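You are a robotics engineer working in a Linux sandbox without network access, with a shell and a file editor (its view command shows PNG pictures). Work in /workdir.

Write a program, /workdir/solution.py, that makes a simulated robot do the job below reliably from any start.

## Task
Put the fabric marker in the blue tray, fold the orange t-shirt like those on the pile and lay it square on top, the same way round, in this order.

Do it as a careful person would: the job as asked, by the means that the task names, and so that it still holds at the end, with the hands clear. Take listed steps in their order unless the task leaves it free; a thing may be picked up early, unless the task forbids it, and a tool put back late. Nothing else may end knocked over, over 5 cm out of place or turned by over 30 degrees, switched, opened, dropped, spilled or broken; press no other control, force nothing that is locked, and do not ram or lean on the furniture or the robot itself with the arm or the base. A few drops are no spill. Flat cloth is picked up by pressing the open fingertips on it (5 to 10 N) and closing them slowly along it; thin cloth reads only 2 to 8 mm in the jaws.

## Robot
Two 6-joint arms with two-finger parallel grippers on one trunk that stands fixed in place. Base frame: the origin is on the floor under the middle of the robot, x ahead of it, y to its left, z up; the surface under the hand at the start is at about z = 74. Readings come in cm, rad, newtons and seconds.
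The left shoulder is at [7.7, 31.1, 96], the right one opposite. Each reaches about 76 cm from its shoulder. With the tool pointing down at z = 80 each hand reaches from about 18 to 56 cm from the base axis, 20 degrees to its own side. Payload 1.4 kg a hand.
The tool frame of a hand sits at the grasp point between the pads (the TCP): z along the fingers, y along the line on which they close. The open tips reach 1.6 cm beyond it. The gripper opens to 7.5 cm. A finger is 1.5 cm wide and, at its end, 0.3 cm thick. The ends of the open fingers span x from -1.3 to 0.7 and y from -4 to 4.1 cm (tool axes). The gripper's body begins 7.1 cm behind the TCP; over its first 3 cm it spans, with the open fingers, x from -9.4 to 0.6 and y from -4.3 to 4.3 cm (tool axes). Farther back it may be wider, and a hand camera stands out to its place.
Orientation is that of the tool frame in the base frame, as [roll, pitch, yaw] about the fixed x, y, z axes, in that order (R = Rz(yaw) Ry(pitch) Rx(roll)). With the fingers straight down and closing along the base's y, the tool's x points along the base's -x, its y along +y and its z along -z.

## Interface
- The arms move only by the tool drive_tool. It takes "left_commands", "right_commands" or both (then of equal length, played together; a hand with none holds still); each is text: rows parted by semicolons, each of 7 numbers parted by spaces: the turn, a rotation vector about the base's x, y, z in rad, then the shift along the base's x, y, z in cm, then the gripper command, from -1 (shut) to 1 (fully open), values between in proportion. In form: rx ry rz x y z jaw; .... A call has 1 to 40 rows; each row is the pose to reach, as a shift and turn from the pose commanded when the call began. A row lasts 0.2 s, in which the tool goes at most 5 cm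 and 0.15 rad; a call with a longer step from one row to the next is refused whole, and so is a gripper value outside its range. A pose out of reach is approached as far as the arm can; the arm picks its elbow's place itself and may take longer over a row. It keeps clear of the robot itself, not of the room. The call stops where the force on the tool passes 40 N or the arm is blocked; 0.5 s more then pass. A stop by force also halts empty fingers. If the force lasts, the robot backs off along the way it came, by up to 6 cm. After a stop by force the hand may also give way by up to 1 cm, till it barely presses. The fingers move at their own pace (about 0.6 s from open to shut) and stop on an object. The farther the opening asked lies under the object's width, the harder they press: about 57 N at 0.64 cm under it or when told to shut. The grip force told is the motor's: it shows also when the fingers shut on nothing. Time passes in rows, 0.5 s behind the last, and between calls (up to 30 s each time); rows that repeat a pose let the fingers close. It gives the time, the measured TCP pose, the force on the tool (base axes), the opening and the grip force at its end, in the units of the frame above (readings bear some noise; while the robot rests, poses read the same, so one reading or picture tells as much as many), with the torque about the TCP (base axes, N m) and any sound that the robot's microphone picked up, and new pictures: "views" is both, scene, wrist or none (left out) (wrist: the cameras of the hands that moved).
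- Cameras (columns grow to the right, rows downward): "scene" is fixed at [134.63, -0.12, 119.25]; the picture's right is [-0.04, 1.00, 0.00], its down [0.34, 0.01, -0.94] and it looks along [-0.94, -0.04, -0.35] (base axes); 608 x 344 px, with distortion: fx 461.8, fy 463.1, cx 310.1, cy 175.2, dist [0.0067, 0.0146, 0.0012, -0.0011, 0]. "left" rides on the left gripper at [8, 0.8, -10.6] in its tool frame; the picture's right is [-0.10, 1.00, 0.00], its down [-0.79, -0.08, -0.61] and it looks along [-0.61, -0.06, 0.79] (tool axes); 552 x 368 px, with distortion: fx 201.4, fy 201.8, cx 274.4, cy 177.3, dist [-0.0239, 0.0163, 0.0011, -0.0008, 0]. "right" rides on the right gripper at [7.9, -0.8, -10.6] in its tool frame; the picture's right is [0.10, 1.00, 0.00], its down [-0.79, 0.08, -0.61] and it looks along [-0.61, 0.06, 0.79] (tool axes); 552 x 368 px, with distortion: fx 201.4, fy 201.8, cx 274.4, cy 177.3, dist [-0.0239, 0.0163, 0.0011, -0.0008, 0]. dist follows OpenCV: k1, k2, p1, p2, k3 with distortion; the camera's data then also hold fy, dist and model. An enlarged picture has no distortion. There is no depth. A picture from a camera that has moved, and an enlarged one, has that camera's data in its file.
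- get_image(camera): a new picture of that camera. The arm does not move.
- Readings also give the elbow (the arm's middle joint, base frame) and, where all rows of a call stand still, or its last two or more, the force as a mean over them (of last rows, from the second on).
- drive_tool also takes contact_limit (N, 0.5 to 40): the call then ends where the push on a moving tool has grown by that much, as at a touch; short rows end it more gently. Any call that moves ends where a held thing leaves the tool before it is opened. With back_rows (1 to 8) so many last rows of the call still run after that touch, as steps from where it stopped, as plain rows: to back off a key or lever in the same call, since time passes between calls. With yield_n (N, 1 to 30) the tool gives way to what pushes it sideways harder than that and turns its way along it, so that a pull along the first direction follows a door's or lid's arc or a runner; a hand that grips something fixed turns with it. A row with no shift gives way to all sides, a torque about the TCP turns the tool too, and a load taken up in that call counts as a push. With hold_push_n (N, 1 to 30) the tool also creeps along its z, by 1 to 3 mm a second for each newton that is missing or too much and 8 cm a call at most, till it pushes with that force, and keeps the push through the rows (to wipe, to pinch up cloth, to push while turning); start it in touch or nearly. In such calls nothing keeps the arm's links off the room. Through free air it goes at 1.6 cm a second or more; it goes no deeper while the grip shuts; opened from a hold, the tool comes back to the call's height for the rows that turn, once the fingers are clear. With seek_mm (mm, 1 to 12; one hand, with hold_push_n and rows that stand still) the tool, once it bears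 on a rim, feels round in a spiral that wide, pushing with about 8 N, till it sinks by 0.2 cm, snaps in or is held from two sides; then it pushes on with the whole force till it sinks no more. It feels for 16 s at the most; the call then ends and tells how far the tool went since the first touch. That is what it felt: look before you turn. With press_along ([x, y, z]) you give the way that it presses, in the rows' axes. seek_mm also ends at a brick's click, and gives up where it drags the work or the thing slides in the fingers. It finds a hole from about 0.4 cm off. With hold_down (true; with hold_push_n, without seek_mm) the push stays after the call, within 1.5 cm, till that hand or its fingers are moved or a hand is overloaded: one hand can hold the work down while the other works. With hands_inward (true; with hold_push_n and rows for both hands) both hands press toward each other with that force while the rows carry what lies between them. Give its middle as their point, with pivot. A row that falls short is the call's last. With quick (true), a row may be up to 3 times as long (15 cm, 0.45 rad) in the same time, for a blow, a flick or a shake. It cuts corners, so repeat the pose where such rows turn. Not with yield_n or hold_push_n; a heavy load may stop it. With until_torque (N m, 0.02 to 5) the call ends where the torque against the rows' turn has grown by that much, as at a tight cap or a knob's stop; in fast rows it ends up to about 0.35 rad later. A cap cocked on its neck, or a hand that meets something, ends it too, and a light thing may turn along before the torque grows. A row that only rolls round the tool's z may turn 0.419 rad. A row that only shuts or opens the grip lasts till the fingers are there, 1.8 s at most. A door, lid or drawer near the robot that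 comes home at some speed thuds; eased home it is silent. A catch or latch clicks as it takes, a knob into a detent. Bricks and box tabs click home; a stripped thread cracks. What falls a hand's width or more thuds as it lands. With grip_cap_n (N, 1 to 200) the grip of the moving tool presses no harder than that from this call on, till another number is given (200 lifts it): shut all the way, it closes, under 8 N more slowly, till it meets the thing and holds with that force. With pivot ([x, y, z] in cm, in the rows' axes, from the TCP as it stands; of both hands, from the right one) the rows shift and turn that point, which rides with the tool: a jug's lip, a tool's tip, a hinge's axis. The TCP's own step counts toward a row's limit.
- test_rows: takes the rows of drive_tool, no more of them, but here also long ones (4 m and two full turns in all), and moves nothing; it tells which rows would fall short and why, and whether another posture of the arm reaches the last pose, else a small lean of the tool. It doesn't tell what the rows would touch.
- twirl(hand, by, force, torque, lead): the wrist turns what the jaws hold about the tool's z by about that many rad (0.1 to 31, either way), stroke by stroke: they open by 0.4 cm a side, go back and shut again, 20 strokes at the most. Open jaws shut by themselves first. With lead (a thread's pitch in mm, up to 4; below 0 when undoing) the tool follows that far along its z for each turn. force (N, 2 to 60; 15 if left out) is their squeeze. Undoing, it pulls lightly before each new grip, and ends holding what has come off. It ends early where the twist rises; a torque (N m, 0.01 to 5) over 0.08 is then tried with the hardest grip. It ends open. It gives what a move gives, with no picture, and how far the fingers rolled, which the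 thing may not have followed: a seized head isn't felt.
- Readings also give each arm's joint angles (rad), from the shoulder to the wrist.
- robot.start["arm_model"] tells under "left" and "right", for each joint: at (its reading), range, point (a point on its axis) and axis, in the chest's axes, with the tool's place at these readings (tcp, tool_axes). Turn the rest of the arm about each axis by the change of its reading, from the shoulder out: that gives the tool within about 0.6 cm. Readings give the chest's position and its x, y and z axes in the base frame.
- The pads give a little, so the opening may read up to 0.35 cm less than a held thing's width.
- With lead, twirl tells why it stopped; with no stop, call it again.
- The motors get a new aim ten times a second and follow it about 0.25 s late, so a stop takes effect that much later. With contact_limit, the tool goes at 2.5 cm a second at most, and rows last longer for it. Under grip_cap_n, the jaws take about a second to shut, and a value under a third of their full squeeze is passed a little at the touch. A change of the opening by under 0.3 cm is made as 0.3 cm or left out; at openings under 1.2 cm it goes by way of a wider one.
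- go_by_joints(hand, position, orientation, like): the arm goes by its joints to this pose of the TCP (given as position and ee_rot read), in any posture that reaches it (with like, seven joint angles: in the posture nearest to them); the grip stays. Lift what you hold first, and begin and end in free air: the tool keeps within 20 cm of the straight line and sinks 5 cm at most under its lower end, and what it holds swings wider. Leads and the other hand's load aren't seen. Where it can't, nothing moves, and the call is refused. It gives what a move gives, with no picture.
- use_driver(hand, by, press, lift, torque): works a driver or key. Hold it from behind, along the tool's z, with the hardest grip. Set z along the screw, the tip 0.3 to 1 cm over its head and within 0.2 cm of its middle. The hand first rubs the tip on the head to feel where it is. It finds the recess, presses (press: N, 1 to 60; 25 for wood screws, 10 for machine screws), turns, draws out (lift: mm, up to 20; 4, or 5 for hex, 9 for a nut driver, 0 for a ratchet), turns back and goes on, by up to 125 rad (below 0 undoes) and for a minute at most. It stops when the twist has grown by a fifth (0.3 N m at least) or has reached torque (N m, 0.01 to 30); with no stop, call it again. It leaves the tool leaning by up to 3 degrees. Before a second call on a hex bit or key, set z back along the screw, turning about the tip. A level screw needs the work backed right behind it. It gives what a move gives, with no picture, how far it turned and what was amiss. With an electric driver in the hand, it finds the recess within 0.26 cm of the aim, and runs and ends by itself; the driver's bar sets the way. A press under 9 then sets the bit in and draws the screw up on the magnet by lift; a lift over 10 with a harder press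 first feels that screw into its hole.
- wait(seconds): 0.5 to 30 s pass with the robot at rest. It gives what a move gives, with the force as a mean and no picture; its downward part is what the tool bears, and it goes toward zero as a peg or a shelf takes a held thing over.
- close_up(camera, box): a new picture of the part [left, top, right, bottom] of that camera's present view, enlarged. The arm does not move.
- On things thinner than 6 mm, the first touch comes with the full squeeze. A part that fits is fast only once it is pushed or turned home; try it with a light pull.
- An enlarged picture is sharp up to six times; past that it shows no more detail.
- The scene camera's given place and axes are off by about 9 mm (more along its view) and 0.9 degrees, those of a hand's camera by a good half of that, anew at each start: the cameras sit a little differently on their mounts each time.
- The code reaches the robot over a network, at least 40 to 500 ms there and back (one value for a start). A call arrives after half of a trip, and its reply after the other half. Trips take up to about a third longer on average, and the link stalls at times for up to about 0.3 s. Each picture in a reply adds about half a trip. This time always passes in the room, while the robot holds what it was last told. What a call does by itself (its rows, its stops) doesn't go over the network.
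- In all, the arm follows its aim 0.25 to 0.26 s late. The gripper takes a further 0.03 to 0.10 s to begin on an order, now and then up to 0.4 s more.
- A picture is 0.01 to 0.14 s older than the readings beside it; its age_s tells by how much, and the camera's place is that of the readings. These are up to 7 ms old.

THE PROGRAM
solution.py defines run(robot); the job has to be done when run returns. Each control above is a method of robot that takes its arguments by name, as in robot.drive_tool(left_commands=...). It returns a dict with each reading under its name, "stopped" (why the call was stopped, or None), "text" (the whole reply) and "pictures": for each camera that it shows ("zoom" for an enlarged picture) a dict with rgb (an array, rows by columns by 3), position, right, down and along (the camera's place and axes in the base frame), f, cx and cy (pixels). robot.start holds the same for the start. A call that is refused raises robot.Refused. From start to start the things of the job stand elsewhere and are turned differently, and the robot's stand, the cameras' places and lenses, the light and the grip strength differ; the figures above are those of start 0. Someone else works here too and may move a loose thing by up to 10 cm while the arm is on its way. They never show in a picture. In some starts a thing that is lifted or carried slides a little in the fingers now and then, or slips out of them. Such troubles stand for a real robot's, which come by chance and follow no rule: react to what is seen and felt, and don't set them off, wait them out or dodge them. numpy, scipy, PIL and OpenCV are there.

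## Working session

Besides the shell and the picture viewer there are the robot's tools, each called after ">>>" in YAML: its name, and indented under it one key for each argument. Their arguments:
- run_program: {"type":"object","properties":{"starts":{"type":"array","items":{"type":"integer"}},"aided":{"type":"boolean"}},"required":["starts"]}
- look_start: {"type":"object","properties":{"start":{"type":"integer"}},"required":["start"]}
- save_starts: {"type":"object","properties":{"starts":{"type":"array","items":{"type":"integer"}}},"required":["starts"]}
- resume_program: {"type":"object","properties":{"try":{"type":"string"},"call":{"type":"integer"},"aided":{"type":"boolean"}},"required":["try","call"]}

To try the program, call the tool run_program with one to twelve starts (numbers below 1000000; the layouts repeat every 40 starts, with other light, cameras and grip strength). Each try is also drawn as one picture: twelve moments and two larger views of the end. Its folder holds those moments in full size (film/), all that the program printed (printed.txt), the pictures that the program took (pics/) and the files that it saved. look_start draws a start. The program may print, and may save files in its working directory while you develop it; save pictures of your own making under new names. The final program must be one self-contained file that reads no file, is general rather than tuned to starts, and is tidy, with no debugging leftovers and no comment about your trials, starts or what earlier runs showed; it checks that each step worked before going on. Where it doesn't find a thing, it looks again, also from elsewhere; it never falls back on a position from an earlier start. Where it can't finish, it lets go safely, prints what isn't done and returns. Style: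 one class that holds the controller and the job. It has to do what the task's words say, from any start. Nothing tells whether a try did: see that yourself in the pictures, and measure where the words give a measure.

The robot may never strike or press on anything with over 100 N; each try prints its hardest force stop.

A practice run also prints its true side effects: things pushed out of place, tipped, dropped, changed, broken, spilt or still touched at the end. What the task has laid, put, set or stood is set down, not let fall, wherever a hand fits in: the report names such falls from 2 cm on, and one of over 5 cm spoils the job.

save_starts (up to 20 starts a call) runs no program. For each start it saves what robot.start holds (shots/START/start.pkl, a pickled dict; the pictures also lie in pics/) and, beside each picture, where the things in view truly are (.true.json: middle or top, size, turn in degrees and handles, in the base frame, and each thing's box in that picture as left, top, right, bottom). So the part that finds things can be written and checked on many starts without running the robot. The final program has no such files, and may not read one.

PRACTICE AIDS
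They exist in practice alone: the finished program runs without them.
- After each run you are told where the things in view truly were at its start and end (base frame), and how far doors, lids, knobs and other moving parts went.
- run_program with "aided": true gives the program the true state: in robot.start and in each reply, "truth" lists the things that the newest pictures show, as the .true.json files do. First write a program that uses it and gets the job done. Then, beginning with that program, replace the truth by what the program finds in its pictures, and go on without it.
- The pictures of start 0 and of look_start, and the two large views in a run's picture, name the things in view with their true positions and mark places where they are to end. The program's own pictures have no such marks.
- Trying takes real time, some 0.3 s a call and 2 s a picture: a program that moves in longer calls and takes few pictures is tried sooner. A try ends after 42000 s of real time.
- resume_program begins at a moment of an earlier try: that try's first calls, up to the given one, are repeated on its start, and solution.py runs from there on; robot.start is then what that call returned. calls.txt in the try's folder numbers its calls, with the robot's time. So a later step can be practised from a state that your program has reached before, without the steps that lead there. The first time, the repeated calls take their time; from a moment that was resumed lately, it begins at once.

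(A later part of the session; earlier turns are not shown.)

```bash
cd /workdir; cp solution.py dev/sol_039.py; cat src/*.py > solution.py; cat src/a_base.py
```

```text
"""Puts the fabric marker in the blue tray, then folds the t-shirt onto the pile.

Lengths are in cm, angles in rad. A hand's pose is the point between its fingertips and
the tool's axes, both in the frame of a map of the table that is made at the start.
"""
import re
from math import acos, asin, atan2, cos, hypot, pi, sin

import cv2
import numpy as np
from scipy import ndimage
from scipy.spatial.transform import Rotation

HANDS = ("left", "right")
SIDE = {"left": 1, "right": -1}
UP = np.array([0.0, 0.0, 1.0])
DOWN = np.diag([-1.0, 1.0, -1.0])

TABLE = 74.0                            # height of the table top
BENCH = (16.0, 76.0, -54.0, 52.0)       # the part of it in use: x from, to, y from, to
CELLS = 4.0                             # cells per cm in which things are outlined
CLOTH = 0.45                            # thickness of a garment lying flat
MARKER_LENGTH, MARKER_RADIUS, MARKER_CAP = 13.6, 0.85, 4.7
PILE_FRINGE = 0.5                       # how far the pile's layers reach beyond the outline of its top
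TRAY_FLOOR, TRAY_RIM = 0.4, 3.0         # heights over the table
TRAY_INSIDE = np.array([17.0, 7.0])

SHOULDER = {"left": np.array([6.0, 30.0, 96.0]), "right": np.array([6.0, -30.0, 96.0])}
UPPER_ARM, FOREARM, ELBOW_SET, WRIST = 26.4, 25.224, 0.2402, 7.4
WRIST_TO_TCP = np.array([4.4, 0.0, 16.63])
TCP_TO_TIP = 1.6
WRIST_RANGE = 1.96
OPEN = 7.5
STIFFNESS = np.array([8000.0, 8000.0, 8000.0, 1000.0, 1000.0, 1000.0])     # N cm / rad
FRICTION_LAG = np.radians([0.28, 0.7, 0.7, 0.5, 0.5, 0.35])
SAG = np.array([0.0, 2.2e-4, 0.0, 6.8e-4, 6.5e-4, 0.0])                   # unread give, rad / cm of lever

# An arm's errors: joint offsets, the tool's shift and turn, the shoulder's shift and tilt, the share of SAG.
ERROR_SPREAD = np.array([0.008] * 3 + [0.05] * 3 + [0.25] * 3 + [0.006] * 3 + [1.0, 1.0, 0.5] + [0.003] * 2 + [0.1])
ERROR_MEAN = np.array([0.0] * 16 + [-0.0155, 1.0]) / ERROR_SPREAD
POSE_NOISE = np.array([0.13] * 3 + [0.005] * 3)


def turn(vector):
    return cv2.Rodrigues(np.asarray(vector, float))[0]


def turn_vector(matrix):
    return Rotation.from_matrix(matrix).as_rotvec()


def unit(angle):
    return np.array([cos(angle), sin(angle), 0.0])


def wrap(angle, period=2 * pi):
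    return (angle + period / 2) % period - period / 2


def tool(yaw, pitch=0.0):
    """Axes of a hand that points down, faces along yaw and has its fingers pitched forward."""
    return turn(UP * yaw) @ turn([0, -pitch, 0]) @ DOWN


def eased(count):
    """Fractions of a way, one for each row, that start and end gently."""
    t = (np.arange(count) + 0.5) / count
    speed = np.minimum(1, np.minimum(t, 1 - t) / min(0.5, 2.5 / count))
    return np.cumsum(speed) / speed.sum()


def around(point, radius):
    return point[0] - radius, point[0] + radius, point[1] - radius, point[1] + radius


def is_bare(tint):
    return (tint.min(axis=-1) > 0.22) & (tint.max(axis=-1) < 1.4 * tint.min(axis=-1))


def is_orange(tint):
    return (tint[..., 0] > 1.7 * tint[..., 2]) & (tint[..., 0] > tint[..., 1])


def is_blue(tint):
    return tint[..., 2] > 1.7 * tint[..., 0]


class Failed(Exception):
    """A step cannot be finished."""


class ShirtFolder:
    def __init__(self, robot):
        self.robot = robot
        self.last = robot.start
        self.sift = cv2.SIFT_create(contrastThreshold=0.012, edgeThreshold=8)
        self.map_views = []
        self.scene_pose = self.shirt = self.pile = None
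        self.finger_mask, self.table_colour = {}, {}
        self.mount_shift = {hand: np.zeros(3) for hand in HANDS}
        self.arm_error = {hand: ERROR_MEAN for hand in HANDS}
        self.sightings = {hand: [] for hand in HANDS}
        self.commanded, self.goal, self.joints, self.drag, self.trim = {}, {}, {}, {}, {}
        self.not_reached = {}
        for hand in HANDS:
            self.take_over(hand, self.last[hand + "_grip_width"])

    # ---------------------------------------------------------------- kinematics

    @staticmethod
    def inverse(hand, tcp, axes):
        """Joint angles for a pose of the TCP, or None where it is too far."""
        x, y, z = tcp - axes @ WRIST_TO_TCP - SHOULDER[hand]
        heading = atan2(y, x)
        local = turn(-UP * heading) @ axes
        pitch = atan2(local[0, 2], -local[2, 2])
        out, high = hypot(x, y) - 2 - WRIST * sin(pitch), z + WRIST * cos(pitch)
        span = hypot(out, high)
        if not 2 < span < UPPER_ARM + FOREARM:
            return None
        upper = atan2(high, out) + acos((UPPER_ARM ** 2 + span ** 2 - FOREARM ** 2) / (2 * UPPER_ARM * span))
        fore = atan2(high - UPPER_ARM * sin(upper), out - UPPER_ARM * cos(upper)) - ELBOW_SET
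        roll = asin(np.clip(local[1, 2], -1, 1))
        rest = (turn([0, -pitch, 0]) @ turn([roll, 0, 0]) @ DOWN).T @ local
        return np.array([heading, pi / 2 - upper, upper - fore, pi / 2 + fore - pitch, roll,
                         atan2(rest[1, 0], rest[0, 0])])

    @staticmethod
    def forward(hand, q):
        upper = pi / 2 - q[1]
        fore = upper - q[2]
        pitch = pi / 2 + fore - q[3]
        out = 2 + UPPER_ARM * cos(upper) + FOREARM * cos(fore + ELBOW_SET) + WRIST * sin(pitch)
        high = UPPER_ARM * sin(upper) + FOREARM * sin(fore + ELBOW_SET) - WRIST * cos(pitch)
        axes = turn(UP * q[0]) @ turn([0, -pitch, 0]) @ turn([q[4], 0, 0]) @ DOWN @ turn(UP * q[5])
        return SHOULDER[hand] + unit(q[0]) * out + UP * high + axes @ WRIST_TO_TCP, axes

    def jacobian(self, hand, q):
        tcp, axes = self.forward(hand, q)
        columns = []
        for step in np.eye(6) * 1e-4:
            moved, turned = self.forward(hand, q + step)
            spin = turned @ axes.T
            columns.append([*(moved - tcp), spin[2, 1], spin[0, 2], spin[1, 0]])
        return np.array(columns).T / 1e-4

    def in_reach(self, hand, tip, axes, margin=0.08):
        q = self.inverse(hand, tip - axes[:, 2] * TCP_TO_TIP, axes)
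        return q is not None and min(2.05 - q[1], q[2] - 0.4, 3.0 - q[2], 1.53 - abs(q[3]), 1.53 - abs(q[4])) > margin

    @staticmethod
    def leaned(hand, tip, axes, angle):
        """The axes with the fingers leaned away from the shoulder."""
        away = tip - SHOULDER[hand]
        return turn(np.array([away[1], -away[0], 0]) / hypot(*away[:2]) * angle) @ axes

    def lean_needed(self, hand, tip, axes, least=0.0):
        def first(angles):
            return next((a for a in angles if self.in_reach(hand, tip, self.leaned(hand, tip, axes, a))), None)
        rough = first(np.arange(least, 1.6, 0.12))
        if rough is None:
            raise Failed(f"the {hand} hand cannot reach {np.round(tip).tolist()}")
        return rough if rough == least else first(rough - 0.02 * np.arange(5, -1, -1))

    # ---------------------------------------------------------------- where the hands truly are

    def reading(self, hand):
        return (np.array(self.last[hand + "_position"], float),
                Rotation.from_euler("xyz", self.last[hand + "_ee_rot"]).as_matrix())

    def error_terms(self, hand, q):
        """How each of an arm's errors, as large as its spread, shifts and turns the TCP."""
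        tcp, axes = self.forward(hand, q)
        terms = np.zeros((6, len(ERROR_SPREAD)))
        terms[:, :6] = jacobian = self.jacobian(hand, q)
        terms[:3, 6:9] = terms[3:, 9:12] = axes
        terms[:3, 12:15] = np.eye(3)
        x, y, z = tcp - SHOULDER[hand]
        terms[:, 15:17] = [[0, z], [-z, 0], [y, -x], [1, 0], [0, 1], [0, 0]]
        terms[:, 17] = jacobian @ (-jacobian[2] * SAG)
        return terms * ERROR_SPREAD

    def true_pose(self, hand):
        """The fingertips' place and the tool's axes now."""
        tcp, axes = self.reading(hand)
        error = self.error_terms(hand, self.read_joints(hand)) @ self.arm_error[hand]
        axes = turn(error[3:]) @ axes
        return tcp + error[:3] + axes[:, 2] * TCP_TO_TIP, axes

    def read_joints(self, hand):
        q = self.inverse(hand, *self.reading(hand))
        return self.joints[hand] if q is None else q

    def motor_pose(self, hand, tip, axes, least_lean=0.0, error=np.zeros(6)):
        """The joint angles to read for a true pose, the lean and the twist that it takes to be in
        reach, and the arm's error there."""
        twist = 0.0
        for _ in range(2 if error.any() else 3):
            read_axes = turn(-error[3:]) @ axes @ turn(UP * twist)
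            lean = self.lean_needed(hand, tip - error[:3], read_axes, least_lean)
            read_axes = self.leaned(hand, tip - error[:3], read_axes, lean)
            tcp = tip - error[:3] - read_axes[:, 2] * TCP_TO_TIP
            q = self.inverse(hand, tcp, read_axes)
            for _ in range(3):
                excess = q[5] - np.clip(q[5], -WRIST_RANGE, WRIST_RANGE)
                twisted = self.inverse(hand, tcp, read_axes @ turn(UP * -excess)) if excess else None
                if twisted is not None:
                    q, read_axes, twist = twisted, read_axes @ turn(UP * -excess), twist - excess
            error = self.error_terms(hand, q) @ self.arm_error[hand]
            error[:3] += np.cross(error[3:], read_axes[:, 2] * TCP_TO_TIP)
        return q, lean, twist, error

    def reaches(self, hand, tip, axes):
        """Whether the hand can take this pose as it is."""
        try:
            q, lean, _, _ = self.motor_pose(hand, tip, axes)
        except Failed:
            return False
        return lean == 0 and abs(q[5]) < WRIST_RANGE - 0.05

    def is_clear(self, hand, tip, axes, push):
        """Whether the robot itself is out of the way when the hand pushes down at this pose."""
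        q = self.motor_pose(hand, tip, axes)[0]
        row = (*self.forward(hand, self.pushing(hand, q, push)), self.goal[hand][2])
        return "fall short" not in self.robot.test_rows(**{hand + "_commands": self.as_text(hand, [row])})["text"]

    # ---------------------------------------------------------------- motion

    def shortfalls(self):
        """The hands that fell short in the last call, each with the row's number and the distance."""
        found = {hand: re.search(r"\(row (\d+):.*?short by ([\d.]+)", str(value))
                 for key, value in self.last.items() for hand in HANDS if key.startswith(hand) and "reach" in key}
        return {hand: (int(match[1]), float(match[2])) if match else (1, 99.0) for hand, match in found.items()}

    def last_aim(self, hand, rows):
        """The pose that stays commanded when a call has ended with a row that fell short."""
        short = self.shortfalls()
        number = min(row for row, _ in short.values())
        before, row = ([(*self.commanded[hand], 0.0)] + rows)[number - 1:number + 1]
        missed = short[hand][1] / (np.linalg.norm(row[0] - before[0]) + 1e-3) if hand in short else 0
        return self.between(before, row, [max(1 - missed, 0.1)])[0][:2]

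    def take_over(self, hand, width, aim=None):
        """Plan on from where the hand is."""
        self.commanded[hand] = aim or self.reading(hand)
        self.joints[hand] = self.read_joints(hand)
        self.drag[hand], self.trim[hand] = np.zeros(6), np.zeros(3)
        self.goal[hand] = (*self.true_pose(hand), width)

    def motor_path(self, hand, path, push):
        """TCP commands for a path: leaned where it is far, and with the arm's errors, its
        friction and its give under a downward push allowed for."""
        tips, leans, errors = [], [], [np.zeros(6)]
        for (before, _, _), (tip, axes, _) in zip([self.goal[hand]] + path, path):
            self.trim[hand] = self.trim[hand] * np.exp(-np.linalg.norm(tip - before) / 40)
            tips.append(tip + self.trim[hand])
            _, lean, _, error = self.motor_pose(hand, tips[-1], axes, 0.0, errors[-1])
            leans.append(lean)
            errors.append(error)
        index = np.arange(len(path))
        leans = (np.array(leans) - 0.06 * abs(index[:, None] - index)).max(axis=1)
        pushes = np.interp(np.linspace(0, 1, len(path)), np.linspace(0, 1, np.size(push)), np.ravel(push))
        commands = []
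        for tip, (_, axes, width), lean, error, force in zip(tips, path, leans, errors[1:], pushes):
            q = self.motor_pose(hand, tip, axes, lean, error)[0]
            self.drag[hand] = np.clip(self.drag[hand] + (q - self.joints[hand]) / 0.004, -1, 1)
            self.joints[hand] = q
            commands.append((*self.forward(hand, self.pushing(hand, q + FRICTION_LAG * self.drag[hand], force)), width))
        return commands

    def pushing(self, hand, q, force):
        return q - force * self.jacobian(hand, q)[2] / STIFFNESS if force else q

    @staticmethod
    def between(a, b, parts):
        spin = turn_vector(b[1] @ a[1].T)
        return [(a[0] + (b[0] - a[0]) * t, turn(spin * t) @ a[1], a[2] + (b[2] - a[2]) * t) for t in parts]

    def row_size(self, hand, a, b, step, angle, joint_angle):
        """The way between two poses, in rows of at most this step, turn and turn of a joint."""
        size = max(np.linalg.norm(b[0] - a[0]) / step, np.linalg.norm(turn_vector(b[1] @ a[1].T)) / angle)
        joints = [self.inverse(hand, *pose[:2]) for pose in (a, b)] if joint_angle else [None]
        return size if any(q is None for q in joints) else max(size, abs(joints[1] - joints[0]).max() / joint_angle)

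    def subdivided(self, begin, paths, step, angle, joint_angle=None):
        """The hands' paths in step with each other, in rows within these limits. With a limit for
        the joints, they also start and end gently."""
        length = max(len(path) for path in paths.values())
        rows, now = {hand: [] for hand in paths}, dict(begin)
        for i in range(length):
            then = {hand: path[min(i, len(path) - 1)] for hand, path in paths.items()}
            size = max(self.row_size(hand, now[hand], then[hand], step, angle, joint_angle) for hand in paths)
            count = max(1, int(np.ceil(size - 1e-6)))
            parts = list(range(1, count + 1))
            if joint_angle and size > 0.45:
                parts += [0.35] * (i == 0) + [count - 0.45, count - 0.13] * (i == length - 1)
            for hand in paths:
                rows[hand] += self.between(now[hand], then[hand], np.sort(parts) / count)
            now = then
        return rows

    def as_text(self, hand, rows):
        tcp, axes = self.commanded[hand]
        return "; ".join(" ".join(f"{v:.4f}" for v in (*turn_vector(r @ axes.T), *(p - tcp),
                                                      np.clip(2 * w / OPEN - 1, -1, 1))) for p, r, w in rows)

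    def move(self, step, push, **paths):
        """Take the hands through their waypoints (tip, axes, opening); None keeps a value.
        Tells whether they got there."""
        for hand, path in paths.items():
            filled = [self.goal[hand]]
            for point in path:
                filled.append(tuple(old if new is None else new for old, new in zip(filled[-1], point)))
            paths[hand] = [(np.asarray(tip, float), axes, width) for tip, axes, width in filled[1:]]
        paths = self.subdivided(self.goal, paths, step, 0.13)
        commands = {hand: self.motor_path(hand, path, push) for hand, path in paths.items()}
        begin = {hand: (*self.commanded[hand], self.goal[hand][2]) for hand in paths}
        rows = self.subdivided(begin, commands, 4.95, 0.149, 0.22)
        for first in range(0, len(next(iter(rows.values()))), 40):
            part = {hand: all_rows[first:first + 40] for hand, all_rows in rows.items()}
            self.last = self.robot.drive_tool(**{hand + "_commands": self.as_text(hand, part[hand]) for hand in part})
            if self.last["stopped"] or self.shortfalls():
                gaps = [[row[0] for row in path] - self.true_pose(hand)[0] for hand, path in paths.items()]
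                done = int(np.linalg.norm(gaps, axis=2).sum(axis=0).argmin())
                self.not_reached = {hand: path[min(done + 1, len(path) - 1):] for hand, path in paths.items()}
                for hand in paths:
                    aim = None if self.last["stopped"] else self.last_aim(hand, part[hand])
                    self.take_over(hand, paths[hand][done][2], aim)
                return False
            for hand in paths:
                self.commanded[hand] = part[hand][-1][:2]
        for hand in paths:
            self.goal[hand] = paths[hand][-1]
        return True

    def must_move(self, step=4.0, push=0.0, slack=0.0, **paths):
        """As move, but it may end short by the slack. What a stop leaves of the way is tried once
        more, slowly, unless force stopped it."""
        for speed in (step, min(step, 1.5)):
            if self.move(speed, push, **paths):
                return
            paths = self.not_reached
            if all(np.linalg.norm(path[-1][0] - self.goal[hand][0]) < slack for hand, path in paths.items()):
                return
            if "force" in str(self.last["stopped"]):
                break
        raise Failed(f"an arm did not get through ({self.last['stopped'] or 'it fell short'})")

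    def settle(self, *hands):
        """Let the next moves make up for what the soft arms miss of their goals."""
        for hand in hands:
            self.trim[hand] = self.trim[hand] + np.clip(self.goal[hand][0] - self.true_pose(hand)[0], -1.5, 1.5)

    def opening(self, hand):
        return self.last[hand + "_grip_width"]
```

```bash
cd /workdir; ls runs/039_start203; cat dev/trk.py; cat dev/d_log.py; cat dev/pbtab.py
```

```text
calls.txt
film
film.png
out.txt
pics
printed.txt
solution.py
state.pkl
import glob,re,sys,os,numpy as np
np.set_printoptions(precision=1,suppress=True,linewidth=220,sign=' ',floatmode='fixed')
for d in sorted(sum((glob.glob(f'/workdir/runs/{a}*') for a in sys.argv[1:]),[])):
    L=open(d+'/out.txt').read().split('\n'); F=[l for l in L if l.startswith('fold_sides')][-3:]
    if len(F)<3: continue
    D=np.array([[[float(x) for x in m.split()] for m in re.findall(r'd\[([^\]]*)\]',l)] for l in F])
    e=[l for l in L if 'edges' in l]
    if not e: continue
    e=np.array(eval(e[0].split('edges')[1]))
    print(os.path.basename(d)[:3],os.path.basename(d)[9:].ljust(4),'L',D[:,0].ravel(),'Rz',D[:,1,2],'w',(e[:,2]-e[:,1])[[0,2,-1]])


# ================= development wrapper =================
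import pickle,time,traceback
np.set_printoptions(precision=2,suppress=True,linewidth=220)
class Dev(ShirtFolder):
    def say(s,*a): print(*a,file=s.out)
    def move(s,step,push,**paths):
        import sys
        f=sys._getframe(1); names=[]
        while f and len(names)<2:
            if f.f_code.co_name not in('must_move','move','carry') or 0: names.append(f.f_code.co_name+':%d'%f.f_lineno)
            f=f.f_back
        ok=super().move(step,push,**paths); r=s.last
        o='%s t=%.1f real=%.0f'%(names[0],r['t'],time.time()-s.t0)
        for h in paths:
            p,R=s.true_pose(h); g=s.goal[h]
            o+=' | %s %s d%s a%.0f w%.2f Fz%.0f'%(h[0],p.round(1),(p-g[0]).round(1),np.degrees(np.linalg.norm(turn_vector(R@g[1].T))),s.opening(h),r[h+'_force'][2])
        if not ok: o+=' STOP '+str(r['stopped'])[:40]+'..'+str(r['stopped'])[-260:]+str([k[:5]+str(v) for k,v in r.items() if 'reach' in k])
        for k in r:
            if 'sound' in k: o+=' [%s: %s]'%(k,r[k])
        s.say(' '.join(o.split())); return ok
    def carry(s,poses):
        try: super().carry(poses)
        finally:
            s.n+=1
            if s.n in SHOTS:
                c=(s.goal['left'][0]+s.goal['right'][0])/2
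                s.keep.setdefault('shots',{})[s.n]=s.scene_view(around(c,SHOTS[s.n]),(TABLE,c[2]+4))
    def note(s,name,x):
        s.say('  >',name,x if not isinstance(x,dict) else {k:(np.round(v,2).tolist()) for k,v in x.items() if np.size(v)<5}); return x
    def search(s,name,find,views=None): return s.note(name,super().search(name,find,views))
    def plan_hold(s,*a):
        h=super().plan_hold(*a); s.say('  > hold',a[0],h and np.round(h,2)); return h
    def look_at_strip(s):
        st=super().look_at_strip(); s.keep['strip']=st; s.keep['stripviews']=s.keep['looks'][-2:]; s.truth('strip')
        s.say('  > edges',[(u,round(float(st['v'][abs(st['u']-u)<.5].min()),1),round(float(st['v'][abs(st['u']-u)<.5].max()),1)) for u in (2,10,21,30,38) if (abs(st['u']-u)<.5).any()]); return st
    def look_at_pile(s):
        v=super().look_at_pile(); s.keep['final']=v; s.truth('final'); return v
    def truth(s,name):
        if 'truth' in s.robot.start:
            s.keep['truth '+name]=s.robot.get_image(camera='scene')['truth']
    def sight(s,v):
        r=super().sight(v); s.say('  > sight',v['camera'],r and '%.1f'%v['surprise']); return r
    def look(s,h):
        v=super().look(h); s.keep.setdefault('looks',[]).append(v); return v
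    def scene_view(s,*a):
        v=super().scene_view(*a); s.keep.setdefault('zooms',[]).append(v); return v
    def survey(s):
        v=super().survey(); s.keep['survey']=v; return v
SHOTS={3:24,6:14,7:17}
def run(robot):
    j=Dev(robot); j.out=open('out.txt','w',buffering=1); j.t0=time.time(); j.n=0; j.keep={}
    k=which(robot); j.__dict__.update(VAR.get(k,{})); j.say('layout',k,VAR.get(k))
    try: (WORK(j) if 'WORK' in globals() else j.run())
    except Exception: j.say(traceback.format_exc()[-900:])
    j.out.close()
    pickle.dump({a:b for a,b in j.__dict__.items() if a not in('robot','sift','out','last','map_views')},open('state.pkl','wb'))
"""pbtab.py prefix...: outline metrics of dev runs with their parameters, and main effects"""
from hang import *
from off import show
import glob,os
def one(d):
    c='/tmp/p_'+os.path.basename(d)+'.pkl'
    if os.path.exists(c): return pickle.load(open(c,'rb'))
    r=os.path.basename(d); j=load(r); k=j.keep; var=eval(open(d+'/out.txt').readline().split(' ',2)[-1]) or {}
    if 'final' not in k: return r,var,None,None
    p=j.pile; t=S.unit(p['angle']); n=S.unit(p['angle']+np.pi/2); sc=9; F=k['final']
    pts=j.patches(F[:2],S.around(p['middle'],20),[p['middle'][2]+1.2],S.is_orange,0.85)[0]; u=(pts-p['middle'])@t; v=(pts-p['middle'])@n
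    e=lambda a,b:(v[(u>a)&(u<b)].min(),v[(u>a)&(u<b)].max())
    T=[x for x in k['truth final'] if x['name']=='orange t-shirt'][0]; P=max([x for x in k['truth final'] if x['name']=='folded orange t-shirt'],key=lambda t:t['centre'][2]); a=np.radians(P['yaw']+180)
    c4=(np.array(T['own_corners'])-P['centre'])@S.unit(a); s=k['strip']; w=[np.ptp(s['v'][abs(s['u']-x)<.5]) for x in (2,21,37)]
    TS=[x for x in k['truth strip'] if x['name']=='orange t-shirt'][0]; cs=(np.array(TS['own_corners'])-s['hem'])@S.unit(s['angle']+np.pi/2)
    m=dict(wh=w[0],wm=w[1],wc=w[2],sL=cs[0],sR=-cs[1],u0=u.min(),u1=u.max(),farR=-e(0,14)[0],farL=e(0,14)[1],farW=np.ptp(e(0,14)),hemL=c4[0],hemR=-c4[1],top=T['top_z']-80)
    b=plane(j,F[0],p['middle']+S.UP*1.6+t*.5,t,n,(-16,16),(-14,14),sc); cv2.rectangle(b,(int((14-9.45)*sc),int((16-11.45)*sc)),(int((14+9.45)*sc),int((16+11.45)*sc)),(0,255,0),1)
    cv2.putText(b,r,(4,16),0,.5,(255,255,0),1); pickle.dump((r,var,m,b),open(c,'wb')); return r,var,m,b
if __name__=='__main__':
    R=[one(d) for d in sorted(sum((glob.glob(f'/workdir/runs/{a}*') for a in sys.argv[1:] if a[0]!='-'),[]))]
    last=[a for a in sys.argv[1:] if a[0]!='-'][-1]; R=[x for x in R if x[2] or print(x[0],'no final',x[1])]
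    print(' '*9,' '.join(a.rjust(5) for a in R[0][2]),'|',' '.join(a[:5].rjust(5) for a in R[-1][1]))
    for r,var,m,b in R:
        if r.startswith(last): print(r[:3],r[9:].ljust(5),' '.join('%5.1f'%x for x in m.values()),'|',' '.join('%5s'%x for x in var.values()))
    G=[x for x in R if '-'+x[0][9:] not in sys.argv]
    Y=np.array([list(x[2].values()) for x in G]); print('mean'.ljust(9),' '.join('%5.1f'%x for x in Y.mean(0))); print('sd'.ljust(9),' '.join('%5.1f'%x for x in Y.std(0)))
    for f in R[-1][1]:
        X=np.array([x[1].get(f,np.nan) for x in G],float); ok=~np.isnan(X); hi=X>np.nanmean(X)
        if f not in('SHIFT','START') and np.ptp(X[ok])>0: print(f[:9].ljust(9),' '.join('%+5.1f'%x for x in Y[hi&ok].mean(0)-Y[~hi&ok].mean(0)))
    show([x[3] for x in R if x[0].startswith(last)],6)
```

```bash
cd /workdir; grep -n "fold_sides\|grip_fold\|pinch\|let_go\|edges\|layout" runs/039_start203/out.txt | cut -c1-330; python3 dev/trk.py 039 037
```

```text
1:layout 203 {'SLOW1': 1.0, 'SLOW2': 1.8, 'SHIFT': 0.3, 'SMOOTHING': 4.0, 'START': 2.9, 'TOE': 0.25, 'GRIP_INSET': 3.5, 'CROSS': 0.7, 'BEND': 1.7, 'STRIP_STRETCH': 1.8}
44:grip_fold_line:1192 t=96.8 real=325 | l [59.8 10.1 81.4] d[0. 0. 0.] a0 w3.20 Fz1 | r [25.9 -4.1 83. ] d[0. 0. 0.] a0 w3.76 Fz-1 STOP stopped in row 19 (left hand): the arm w..stopped in row 19 (left hand): the arm was blocked; the commanded pose is now the measured one[]
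45:grip_fold_line:1192 t=98.2 real=329 | l [61.8 9.1 85.8] d[ 1.1 -0.5 2.3] a10 w3.20 Fz-0 | r [26. -3.9 83.1] d[0.1 0.1 0.1] a0 w3.76 Fz0
49:grip_fold_line:1205 t=104.6 real=350 | l [61.3 9.2 77.5] d[ 0.6 -0.3 1.1] a6 w3.20 Fz-0 | r [22.1 6.9 77. ] d[-0. 0.2 -0. ] a0 w3.76 Fz0
50:pinch:1152 t=105.5 real=353 | l [61.1 9.3 77. ] d[ 0.3 -0.3 0.6] a5 w3.20 Fz0 | r [22.1 6.9 77. ] d[-0. 0.2 -0. ] a0 w3.76 Fz0
52:pinch:1159 t=118.3 real=954 | l [60.3 9.6 74.2] d[-0.5 0. -0.8] a2 w0.33 Fz-0 | r [21.9 6.6 75.3] d[-0.2 -0.1 -0.3] a1 w0.26 Fz-1
53:pinch:1163 t=120.3 real=1028 | r [21.9 6.6 77.3] d[-0.1 -0.1 -0.2] a1 w3.76 Fz-2
54:pinch:1152 t=121.3 real=1053 | r [22.1 7. 77.1] d[0.1 0.2 0. ] a1 w3.76 Fz0
56:pinch:1159 t=133.2 real=1501 | l [60.6 9.5 74.7] d[-0.1 -0.1 -0.3] a3 w0.33 Fz-0 | r [21.7 6.2 75.2] d[-0.4 -0.6 -0.4] a1 w0.43 Fz-1
57:grip_fold_line:1211 t=135.0 real=1567 | l [60.4 9.6 78.7] d[-0.3 0. -0.3] a4 w0.33 Fz1 | r [22. 3.7 78.8] d[-0.3 -0.5 -0.5] a1 w0.43 Fz-1
58:fold_sides:1238 t=138.9 real=1708 | l [ 52.4 23.4 107.6] d[ 0.1 -0.7 -0.2] a20 w0.33 Fz-3 | r [ 22.1 -1.4 106.3] d[0.7 0.5 0. ] a30 w0.43 Fz-1
59:fold_sides:1240 t=142.2 real=1803 | l [66.2 6.5 91.4] d[ 0.1 -1.3 2. ] a35 w0.33 Fz0 | r [ 35.9 -17.7 87.5] d[ 0.8 0.5 -0.3] a3 w0.43 Fz1
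60:fold_sides:1241 t=145.6 real=1955 | l [55.1 20.8 78.4] d[ 1.2 -1.4 3.1] a5 w0.33 Fz6 | r [24.1 -5. 75.4] d[0.1 0.1 0.1] a0 w0.43 Fz1
61:let_go:1178 t=147.6 real=2016 | l [53.5 22.7 85.1] d[ 0.6 -0.6 0.8] a2 w2.51 Fz-0 | r [23. -3.9 84.3] d[-0.1 0.1 0. ] a0 w2.51 Fz-1
68:  > edges [(2, -7.5, 9.5), (10, -8.3, 8.4), (21, -9.5, 9.2), (30, -9.7, 9.9), (38, -10.1, 10.2)]
70:pinch:1152 t=166.1 real=2068 | l [39.1 7. 77.7] d[ 0.4 -0.3 0.8] a2 w4.92 Fz1 | r [46.9 -0.9 77. ] d[-0.1 0.2 0.1] a1 w4.92 Fz1
72:pinch:1159 t=178.1 real=2570 | l [38.7 7.6 75.2] d[-0.1 0.3 -0.3] a2 w0.49 Fz-1 | r [47.1 -1. 75.6] d[0.1 0.1 0.1] a0 w0.73 Fz0
77:let_go:1178 t=198.8 real=3202 | l [ 23.5 -25.1 89.7] d[-0.1 0.5 -1.1] a2 w2.15 Fz-2 | r [ 23.9 -39.3 90.9] d[ 0.2 -0.1 0.1] a1 w2.21 Fz-1
037 106  L [-0.2 -0.1 -0.7 -0.5 -0.2  0.7 -0.4 -0.3 -0.3] Rz [-0.4 -0.1  0.0] w [ 16.9  17.0  16.5]
037 108  L [-0.3 -0.3 -0.1 -0.6 -0.2 -0.6 -0.5 -0.3 -0.4] Rz [-0.2 -0.4  0.1] w [ 17.4  17.0  16.4]
037 111  L [-0.4 -0.3 -0.9 -0.6 -0.3 -0.2 -0.5 -0.4 -0.4] Rz [-0.2 -0.2  0.0] w [ 18.4  17.0  16.4]
037 113  L [-0.3 -0.4 -0.9 -0.4 -0.5  0.2 -0.5 -0.5 -0.4] Rz [-0.4  0.0  0.1] w [ 17.0  17.0  15.7]
037 89   L [-0.4 -0.2 -0.7 -0.6 -0.1  0.1 -0.3 -0.5 -0.6] Rz [-0.2 -0.2  0.2] w [ 18.5  17.2  16.1]
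037 93   L [-0.5 -0.2 -0.9 -0.5 -0.3 -0.6 -0.3 -0.6 -0.2] Rz [-0.2 -0.3  0.1] w [ 16.3  17.0  15.7]
037 95   L [-0.3 -0.2 -0.9 -0.8 -0.4 -1.2  0.4 -1.1  1.8] Rz [-0.0 -0.0  0.2] w [ 16.6  18.3  19.3]
037 98   L [-0.4 -0.5 -1.0 -1.1 -0.1 -0.5 -0.4 -0.5 -0.4] Rz [ 0.1 -0.1  0.1] w [ 16.8  16.8  15.9]
039 200  L [-0.4 -0.4 -0.7 -0.8 -0.2 -0.4 -0.4 -0.5 -0.3] Rz [-0.3 -0.2  0.2] w [ 18.4  17.9  17.1]
039 201  L [-0.4  0.0 -0.9 -0.4 -0.3 -0.5 -0.4 -0.2 -0.4] Rz [-0.5 -0.2  0.1] w [ 16.7  16.3  14.7]
039 202  L [-0.3 -0.2 -0.6 -0.6 -0.4 -0.7 -0.4 -0.4 -0.4] Rz [-0.2 -0.2  0.1] w [ 16.1  16.1  16.0]
039 203  L [ 0.1 -0.7 -0.2  0.1 -1.3  2.0  1.2 -1.4  3.1] Rz [ 0.0 -0.3  0.1] w [ 17.0  18.7  20.3]
039 204  L [-0.3 -0.2 -0.1 -0.6 -0.4 -0.1 -0.5 -0.3 -0.3] Rz [-0.3 -0.1  0.1] w [ 18.2  17.5  16.7]
039 205  L [-0.1 -0.3 -0.4 -0.6 -0.2 -0.2 -0.3 -0.5 -0.4] Rz [-0.2 -0.1  0.1] w [ 16.8  16.8  15.8]
039 206  L [-0.2 -0.3 -0.8 -0.5 -0.1 -1.0 -0.4 -0.4 -0.3] Rz [-0.2 -0.1  0.1] w [ 18.1  16.8  16.1]
039 207  L [ 0.7 -0.5 -0.2 -0.5 -0.1 -0.9 -0.4 -0.3 -0.3] Rz [-0.1 -0.3  0.1] w [ 18.4  16.8  16.5]
039 208  L [-0.5 -0.2 -0.6 -0.6 -0.3  0.0 -0.4 -0.4 -0.4] Rz [-0.1 -0.2  0.1] w [ 17.8  16.7  15.6]
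039 209  L [-0.3 -0.4 -0.4 -0.3 -0.3  0.1 -0.4 -0.3 -0.4] Rz [-0.2 -0.0  0.1] w [ 18.2  17.4  16.7]
039 210  L [-0.3 -0.2 -0.2 -0.4 -0.2 -0.3 -0.3 -0.4 -0.2] Rz [ 0.0 -0.3  0.2] w [ 16.3  17.2  16.1]
039 211  L [-0.4 -0.3 -0.3 -0.8 -0.4 -0.6 -0.4 -0.6 -0.4] Rz [ 0.1 -0.2  0.0] w [ 16.8  17.3  16.8]
```

View /workdir/runs/039_start203/film.png

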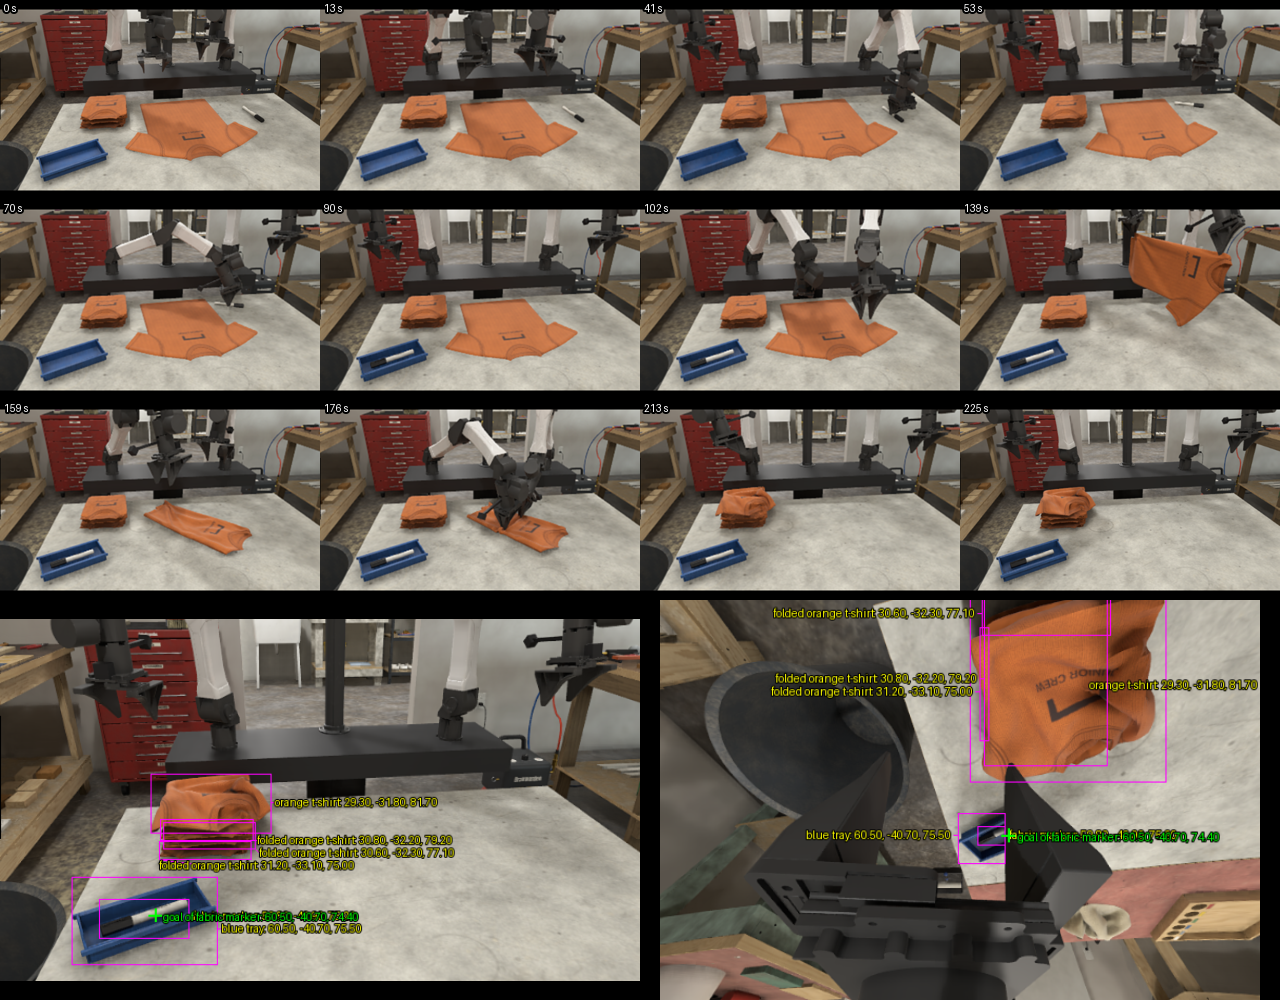

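```bash
cd /workdir; head -c 1500 runs/039_start203/calls.txt; echo; echo; grep -o "^[a-z_]*:[0-9]* t=[0-9.]*\|l \[[^|]*" runs/039_start203/out.txt | paste -sd' ' | sed 's/ \([a-z_]*:[0-9]* t=\)/\n\1/g' | grep " l \[" | cut -c1-150
```

```text
1 3.6 s drive_tool
2 3.8 s get_image
3 4.2 s get_image
4 8.3 s drive_tool
5 8.6 s get_image
6 8.9 s get_image
7 12.7 s drive_tool
8 12.9 s get_image
9 13.3 s get_image
10 17.7 s drive_tool
11 18.0 s get_image
12 18.4 s get_image
13 21.5 s drive_tool
14 21.7 s get_image
15 22.1 s get_image
16 22.5 s close_up
17 22.9 s close_up
18 34.6 s drive_tool
19 34.9 s get_image
20 36.5 s drive_tool
21 39.2 s drive_tool
22 40.6 s drive_tool
23 42.2 s drive_tool
24 46.1 s drive_tool
25 48.7 s drive_tool
26 50.9 s drive_tool
27 52.9 s drive_tool
28 53.1 s get_image
29 56.8 s drive_tool
30 57.1 s close_up
31 57.5 s close_up
32 63.5 s drive_tool
33 63.8 s get_image
34 65.4 s drive_tool
35 68.0 s drive_tool
36 69.6 s drive_tool
37 71.2 s drive_tool
38 78.7 s drive_tool
39 79.0 s close_up
40 81.9 s drive_tool
41 84.1 s drive_tool
42 86.1 s drive_tool
43 86.3 s get_image
44 90.5 s drive_tool
45 90.7 s close_up
46 91.1 s close_up
47 96.8 s drive_tool
48 98.2 s drive_tool
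49 98.5 s get_image
50 100.5 s wait
51 100.7 s get_image
52 101.3 s get_image
53 101.9 s test_rows
54 102.1 s test_rows
55 102.4 s test_rows
56 104.6 s drive_tool
57 105.5 s drive_tool
58 116.4 s drive_tool
59 118.3 s drive_tool
60 120.3 s drive_tool
61 121.3 s drive_tool
62 131.5 s drive_tool
63 133.2 s drive_tool
64 135.0 s drive_tool
65 138.9 s drive_tool
66 142.2 s drive_tool
67 145.6 s drive_tool
68 147.6 s drive_tool
69 151.4 s drive_tool
70 151.7 s get_image
71 158.5 s drive_tool
72 158.8 s get_image
73 159.5 s get_image
7

tour:682 t=3.6 l [33. 38. 97.8] d[ 0. 0. -0.2] a0 w7.49 Fz-1 
tour:682 t=8.3 l [45.9 32.1 96.1] d[-0.1 0.1 0.1] a1 w7.49 Fz-1 
tour:682 t=12.7 l [43. 14. 96.1] d[-0. 0. 0.1] a1 w7.49 Fz-0 
tour:682 t=17.7 l [30.9 14. 94.8] d[-0.1 -0. -0.2] a0 w7.49 Fz0 
rest:676 t=21.5 l [27. 45.2 99. ] d[-0. 0.2 0. ] a0 w7.49 Fz0 
pick_marker:1018 t=34.6 l [38.1 31.9 82.3] d[-0.2 -0.1 -0. ] a0 w7.49 Fz-0
pick_marker:1030 t=36.5 l [38.3 31.9 78.3] d[ 0.1 -0. -0. ] a0 w4.39 Fz1
lower:1042 t=39.2 l [38.1 31.9 74.4] d[-0.1 -0. 0. ] a0 w4.39 Fz0
pick_marker:1033 t=40.6 l [38.1 31.9 74.3] d[-0.2 -0. -0. ] a0 w1.45 Fz2
pick_marker:1036 t=42.2 l [38.4 31.9 78.4] d[ 0.2 0. -0.1] a0 w1.45 Fz-2
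carry_marker:1062 t=46.1 l [27.8 25.1 78.5] d[-0.2 0.1 -0.1] a0 w1.45 Fz-1
lower:1042 t=48.7 l [27.8 24.9 74.6] d[-0.2 -0.1 0.1] a0 w1.45 Fz1
set_marker_down:1071 t=50.9 l [28.3 24.9 78.5] d[ 0.3 -0.1 0.1] a0 w2.54 Fz-1
rise:1089 t=52.9 l [28.3 24.8 88.5] d[ 0.3 -0.2 0.2] a0 w7.49 Fz-1
rise:1092 t=56.8 l [27.1 45.1 98.9] d[ 0.1 0.1 -0.1] a8 w7.49 Fz0
grip_fold_line:1192 t=96.8 l [59.8 10.1 81.4] d[0. 0. 0.] a0 w3.20 Fz1 
grip_fold_line:1192 t=98.2 l [61.8 9.1 85.8] d[ 1.1 -0.5 2.3] a10 w3.20 Fz-0 
grip_fold_line:1205 t=104.6 l [61.3 9.2 77.5] d[ 0.6 -0.3 1.1] a6 w3.20 Fz-0 
pinch:1152 t=105.5 l [61.1 9.3 77. ] d[ 0.3 -0.3 0.6] a5 w3.20 Fz0 
press:1146 t=116.4 l [60.9 9.4 74.2] d[ 0.1 -0.2 0.1] a4 w0.33 Fz11 
pinch:1159 t=118.3 l [60.3 9.6 74.2] d[-0.5 0. -0.8] a2 w0.33 Fz-0 
pinch:1159 t=133.2 l [60.6 9.5 74.7] d[-0.1 -0.1 -0.3] a3 w0.33 Fz-0 
grip_fold_line:1211 t=135.0 l [60.4 9.6 78.7] d[-0.3 0. -0.3] a4 w0.33 Fz1 
fold_sides:1238 t=138.9 l [ 52.4 23.4 107.6] d[ 0.1 -0.7 -0.2] a20 w0.33 Fz-3 
fold_sides:1240 t=142.2 l [66.2 6.5 91.4] d[ 0.1 -1.3 2. ] a35 w0.33 Fz0 
fold_sides:1241 t=145.6 l [55.1 20.8 78.4] d[ 1.2 -1.4 3.1] a5 w0.33 Fz6 
let_go:1178 t=147.6 l [53.5 22.7 85.1] d[ 0.6 -0.6 0.8] a2 w2.51 Fz-0 
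look_at_strip:1266 t=151.4 l [31.2 15.4 97. ] d[ 0.9 -0.3 1. ] a2 w7.42 Fz-1 
look_at_strip:1269 t=158.5 l [31.1 15.4 97.1] d[ 0.8 -0.3 1.1] a2 w7.42 Fz-0 
fold_onto_pile:1289 t=164.7 l [37.7 8.3 83.5] d[ 0.3 -0.4 0.6] a2 w4.92 Fz0 
pinch:1152 t=166.1 l [39.1 7. 77.7] d[ 0.4 -0.3 0.8] a2 w4.92 Fz1 
press:1146 t=176.3 l [38.5 7.7 74.3] d[-0.2 0.4 -0.3] a1 w0.49 Fz9 
pinch:1159 t=178.1 l [38.7 7.6 75.2] d[-0.1 0.3 -0.3] a2 w0.49 Fz-1 
fold_onto_pile:1294 t=182.8 l [38.7 7.9 99.4] d[ 0.6 -0.1 0.5] a2 w0.49 Fz-2 
fold_onto_pile:1302 t=187.2 l [ 44.7 -25.4 103.7] d[ 0.1 -0.1 0.9] a19 w0.46 Fz-1 
fold_onto_pile:1304 t=194.5 l [ 27. -26.6 84.6] d[ 0.8 -1. 2.4] a5 w0.46 Fz1 
fold_onto_pile:1308 t=196.8 l [ 23.1 -26.3 82.2] d[ 0.9 -0.6 0.4] a6 w0.46 Fz0 
let_go:1178 t=198.8 l [ 23.5 -25.1 89.7] d[-0.1 0.5 -1.1] a2 w2.15 Fz-2 
look_at_pile:1314 t=204.3 l [27.5 44.8 99.7] d[ 0.5 -0.2 0.7] a10 w7.46 Fz-0 
```

```bash
cd /workdir; grep -o "^[a-z_]*:[0-9]* t=[0-9.]*\|l \[[^|]*" runs/037_start95/out.txt | paste -sd' ' | sed 's/ \([a-z_]*:[0-9]* t=\)/\n\1/g' | grep " l \[" | cut -c1-150; ls dev
```

```text
tour:682 t=3.7 l [33. 38. 98.2] d[ 0. -0. 0.2] a0 w7.50 Fz-1 
tour:682 t=9.0 l [45.9 32. 96. ] d[-0.1 -0. 0. ] a1 w7.50 Fz-0 
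tour:682 t=14.2 l [43. 13.8 96.1] d[-0. -0.2 0.1] a1 w7.50 Fz-2 
tour:682 t=19.8 l [30.9 13.9 94.9] d[-0.1 -0.1 -0.1] a0 w7.50 Fz0 
rest:676 t=24.2 l [26.9 45.1 99. ] d[-0.1 0.1 0. ] a0 w7.50 Fz-1 
pick_marker:1018 t=37.7 l [41.6 28.3 82.3] d[-0.2 -0.2 -0. ] a0 w7.50 Fz1
pick_marker:1030 t=40.0 l [41.6 28.4 78.4] d[-0.1 0. 0.1] a0 w4.39 Fz1
lower:1042 t=42.8 l [41.5 28.4 74.2] d[-0.1 0. -0.1] a0 w4.39 Fz2
pick_marker:1033 t=44.5 l [41.5 28.3 74.2] d[-0.1 -0. -0.2] a0 w1.46 Fz2
pick_marker:1036 t=46.2 l [42.1 28.2 78.3] d[ 0.5 -0.1 -0.3] a0 w1.46 Fz-1
carry_marker:1062 t=50.7 l [27.9 25. 78.5] d[-0.1 -0. -0.1] a0 w1.46 Fz-1
lower:1042 t=53.4 l [27.8 24.9 74.4] d[-0.2 -0.1 -0.1] a1 w1.46 Fz2
set_marker_down:1071 t=55.8 l [28.4 24.9 78.6] d[ 0.4 -0.1 0.2] a1 w2.56 Fz-0
rise:1089 t=57.9 l [28.4 24.9 88.4] d[ 0.4 -0.1 0. ] a1 w7.50 Fz-1
rise:1092 t=62.4 l [27.2 44.9 98.9] d[ 0.2 -0.1 -0.1] a4 w7.50 Fz-1
grip_fold_line:1191 t=105.1 l [61.1 9.3 83.3] d[ 0.3 -0.3 -0.2] a3 w3.19 Fz0 
grip_fold_line:1204 t=113.8 l [60.7 9.5 76.6] d[-0.1 -0.1 0.2] a0 w3.19 Fz0 
pinch:1151 t=115.0 l [60.4 9.6 76.3] d[-0.3 -0. -0.1] a1 w3.19 Fz0 
press:1145 t=124.8 l [60.5 9.8 74.1] d[-0.3 0.2 0. ] a0 w0.34 Fz13 
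pinch:1158 t=126.8 l [60.9 9.6 75.3] d[0.1 0. 0.3] a1 w0.32 Fz-1 
grip_fold_line:1210 t=128.6 l [60.2 9.8 77.5] d[-0.5 0.2 -1.5] a0 w0.32 Fz-1 
fold_sides:1237 t=132.9 l [ 52.2 23.6 107.2] d[-0.3 -0.2 -0.9] a16 w0.32 Fz1 
fold_sides:1239 t=136.5 l [65.1 7.5 88.7] d[-0.8 -0.4 -1.2] a27 w0.32 Fz-0 
fold_sides:1240 t=140.3 l [54.1 21.2 77.1] d[ 0.4 -1.1 1.8] a3 w0.32 Fz6 
let_go:1177 t=142.5 l [52.9 23.1 84.2] d[ 0.1 -0.3 -0.1] a1 w2.51 Fz-1 
look_at_strip:1265 t=146.8 l [30.5 15.6 96.1] d[ 0.2 -0.1 0.1] a0 w7.41 Fz-1 
look_at_strip:1268 t=154.5 l [30.5 15.6 96.1] d[ 0.2 -0.1 0.1] a0 w7.41 Fz-1 
fold_onto_pile:1288 t=161.3 l [37.4 8.5 82.6] d[-0.3 -0.1 -0.3] a1 w5.21 Fz1 
pinch:1151 t=163.2 l [39.2 7.1 76.8] d[ 0.1 0. -0.1] a0 w5.21 Fz-0 
press:1145 t=173.2 l [38.6 7.5 74.3] d[-0.5 0.3 -0.2] a1 w0.78 Fz10 
pinch:1158 t=175.6 l [38.9 7.2 75.4] d[-0.2 0.1 -0.1] a1 w0.46 Fz-0 
fold_onto_pile:1293 t=178.1 l [38.9 7.7 85.6] d[ 0.4 -0. 0.1] a1 w0.46 Fz-2 
fold_onto_pile:1293 t=181.2 l [38.9 7.6 91.1] d[ 0.3 -0.1 0.1] a1 w0.46 Fz-2 
fold_onto_pile:1293 t=184.3 l [38.9 7.7 98.9] d[ 0.3 -0. 0.2] a1 w0.46 Fz-2 
fold_onto_pile:1301 t=194.6 l [ 44. -23. 102.3] d[-0.1 -0.3 -0.3] a21 w0.44 Fz-2 
fold_onto_pile:1303 t=198.8 l [ 43.8 -23. 98.3] d[-0.3 -0.4 -0.3] a17 w0.44 Fz-0 
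fold_onto_pile:1303 t=202.4 l [ 38.3 -23.9 94.8] d[ 0.1 -0.3 0.5] a9 w0.44 Fz-0 
fold_onto_pile:1303 t=205.8 l [ 32.9 -24.7 89.9] d[ 0.4 -0.3 0.6] a2 w0.42 Fz-2 
fold_onto_pile:1303 t=209.1 l [ 26.6 -25.8 83.1] d[ 0.7 -0.3 0.9] a2 w0.42 Fz1 
fold_onto_pile:1307 t=212.5 l [ 22.7 -26.6 82.1] d[ 0.8 -0.7 0.3] a4 w0.44 Fz1 
let_go:1177 t=216.0 l [ 22.7 -25.6 89.8] d[-0.6 0.2 -1. ] a1 w2.22 Fz-0 
look_at_pile:1313 t=221.6 l [26.7 44.9 98.8] d[-0.3 -0.1 -0.2] a4 w7.50 Fz-1 
arms.npy
ba.py
ba2.py
ba3.py
body.npy
build.sh
c1.py
cast.py
cor.py
d_log.py
d_series.py
d_survey.py
d_tuck.py
dry.py
e1.py
e10.py
e2.py
e3.py
e4.py
e5.py
e6.py
e7.py
e8.py
e9.py
ed.py
errs.pkl
errs.py
errs15.pkl
fake.py
fin.py
final_027.py
final_035.py
fit.py
h1.py
hang.py
hem.py
judge.py
k.py
keys.py
kin2.py
lean.py
lib.py
links.py
m1.py
m10.py
m11.py
m12.py
m13.py
m2.py
m3.py
m4.py
m5.py
m6.py
m7.py
m8.py
m9.py
mk.py
mkpb.py
off.py
p7.py
pbtab.py
pfit.py
pfit2.py
pfit3.py
probe.py
reg.py
remap.py
resurvey.py
sag.pkl
sag.py
sag2.py
sag3.py
sag4.py
sag5.py
sag_old.pkl
series.py
sheet.py
side.py
sol_039.py
src_026
st.py
strips.py
t1.py
t_find.py
tab.py
tips.py
tipview.py
top.py
tops.py
trk.py
tv.py
var.py
```

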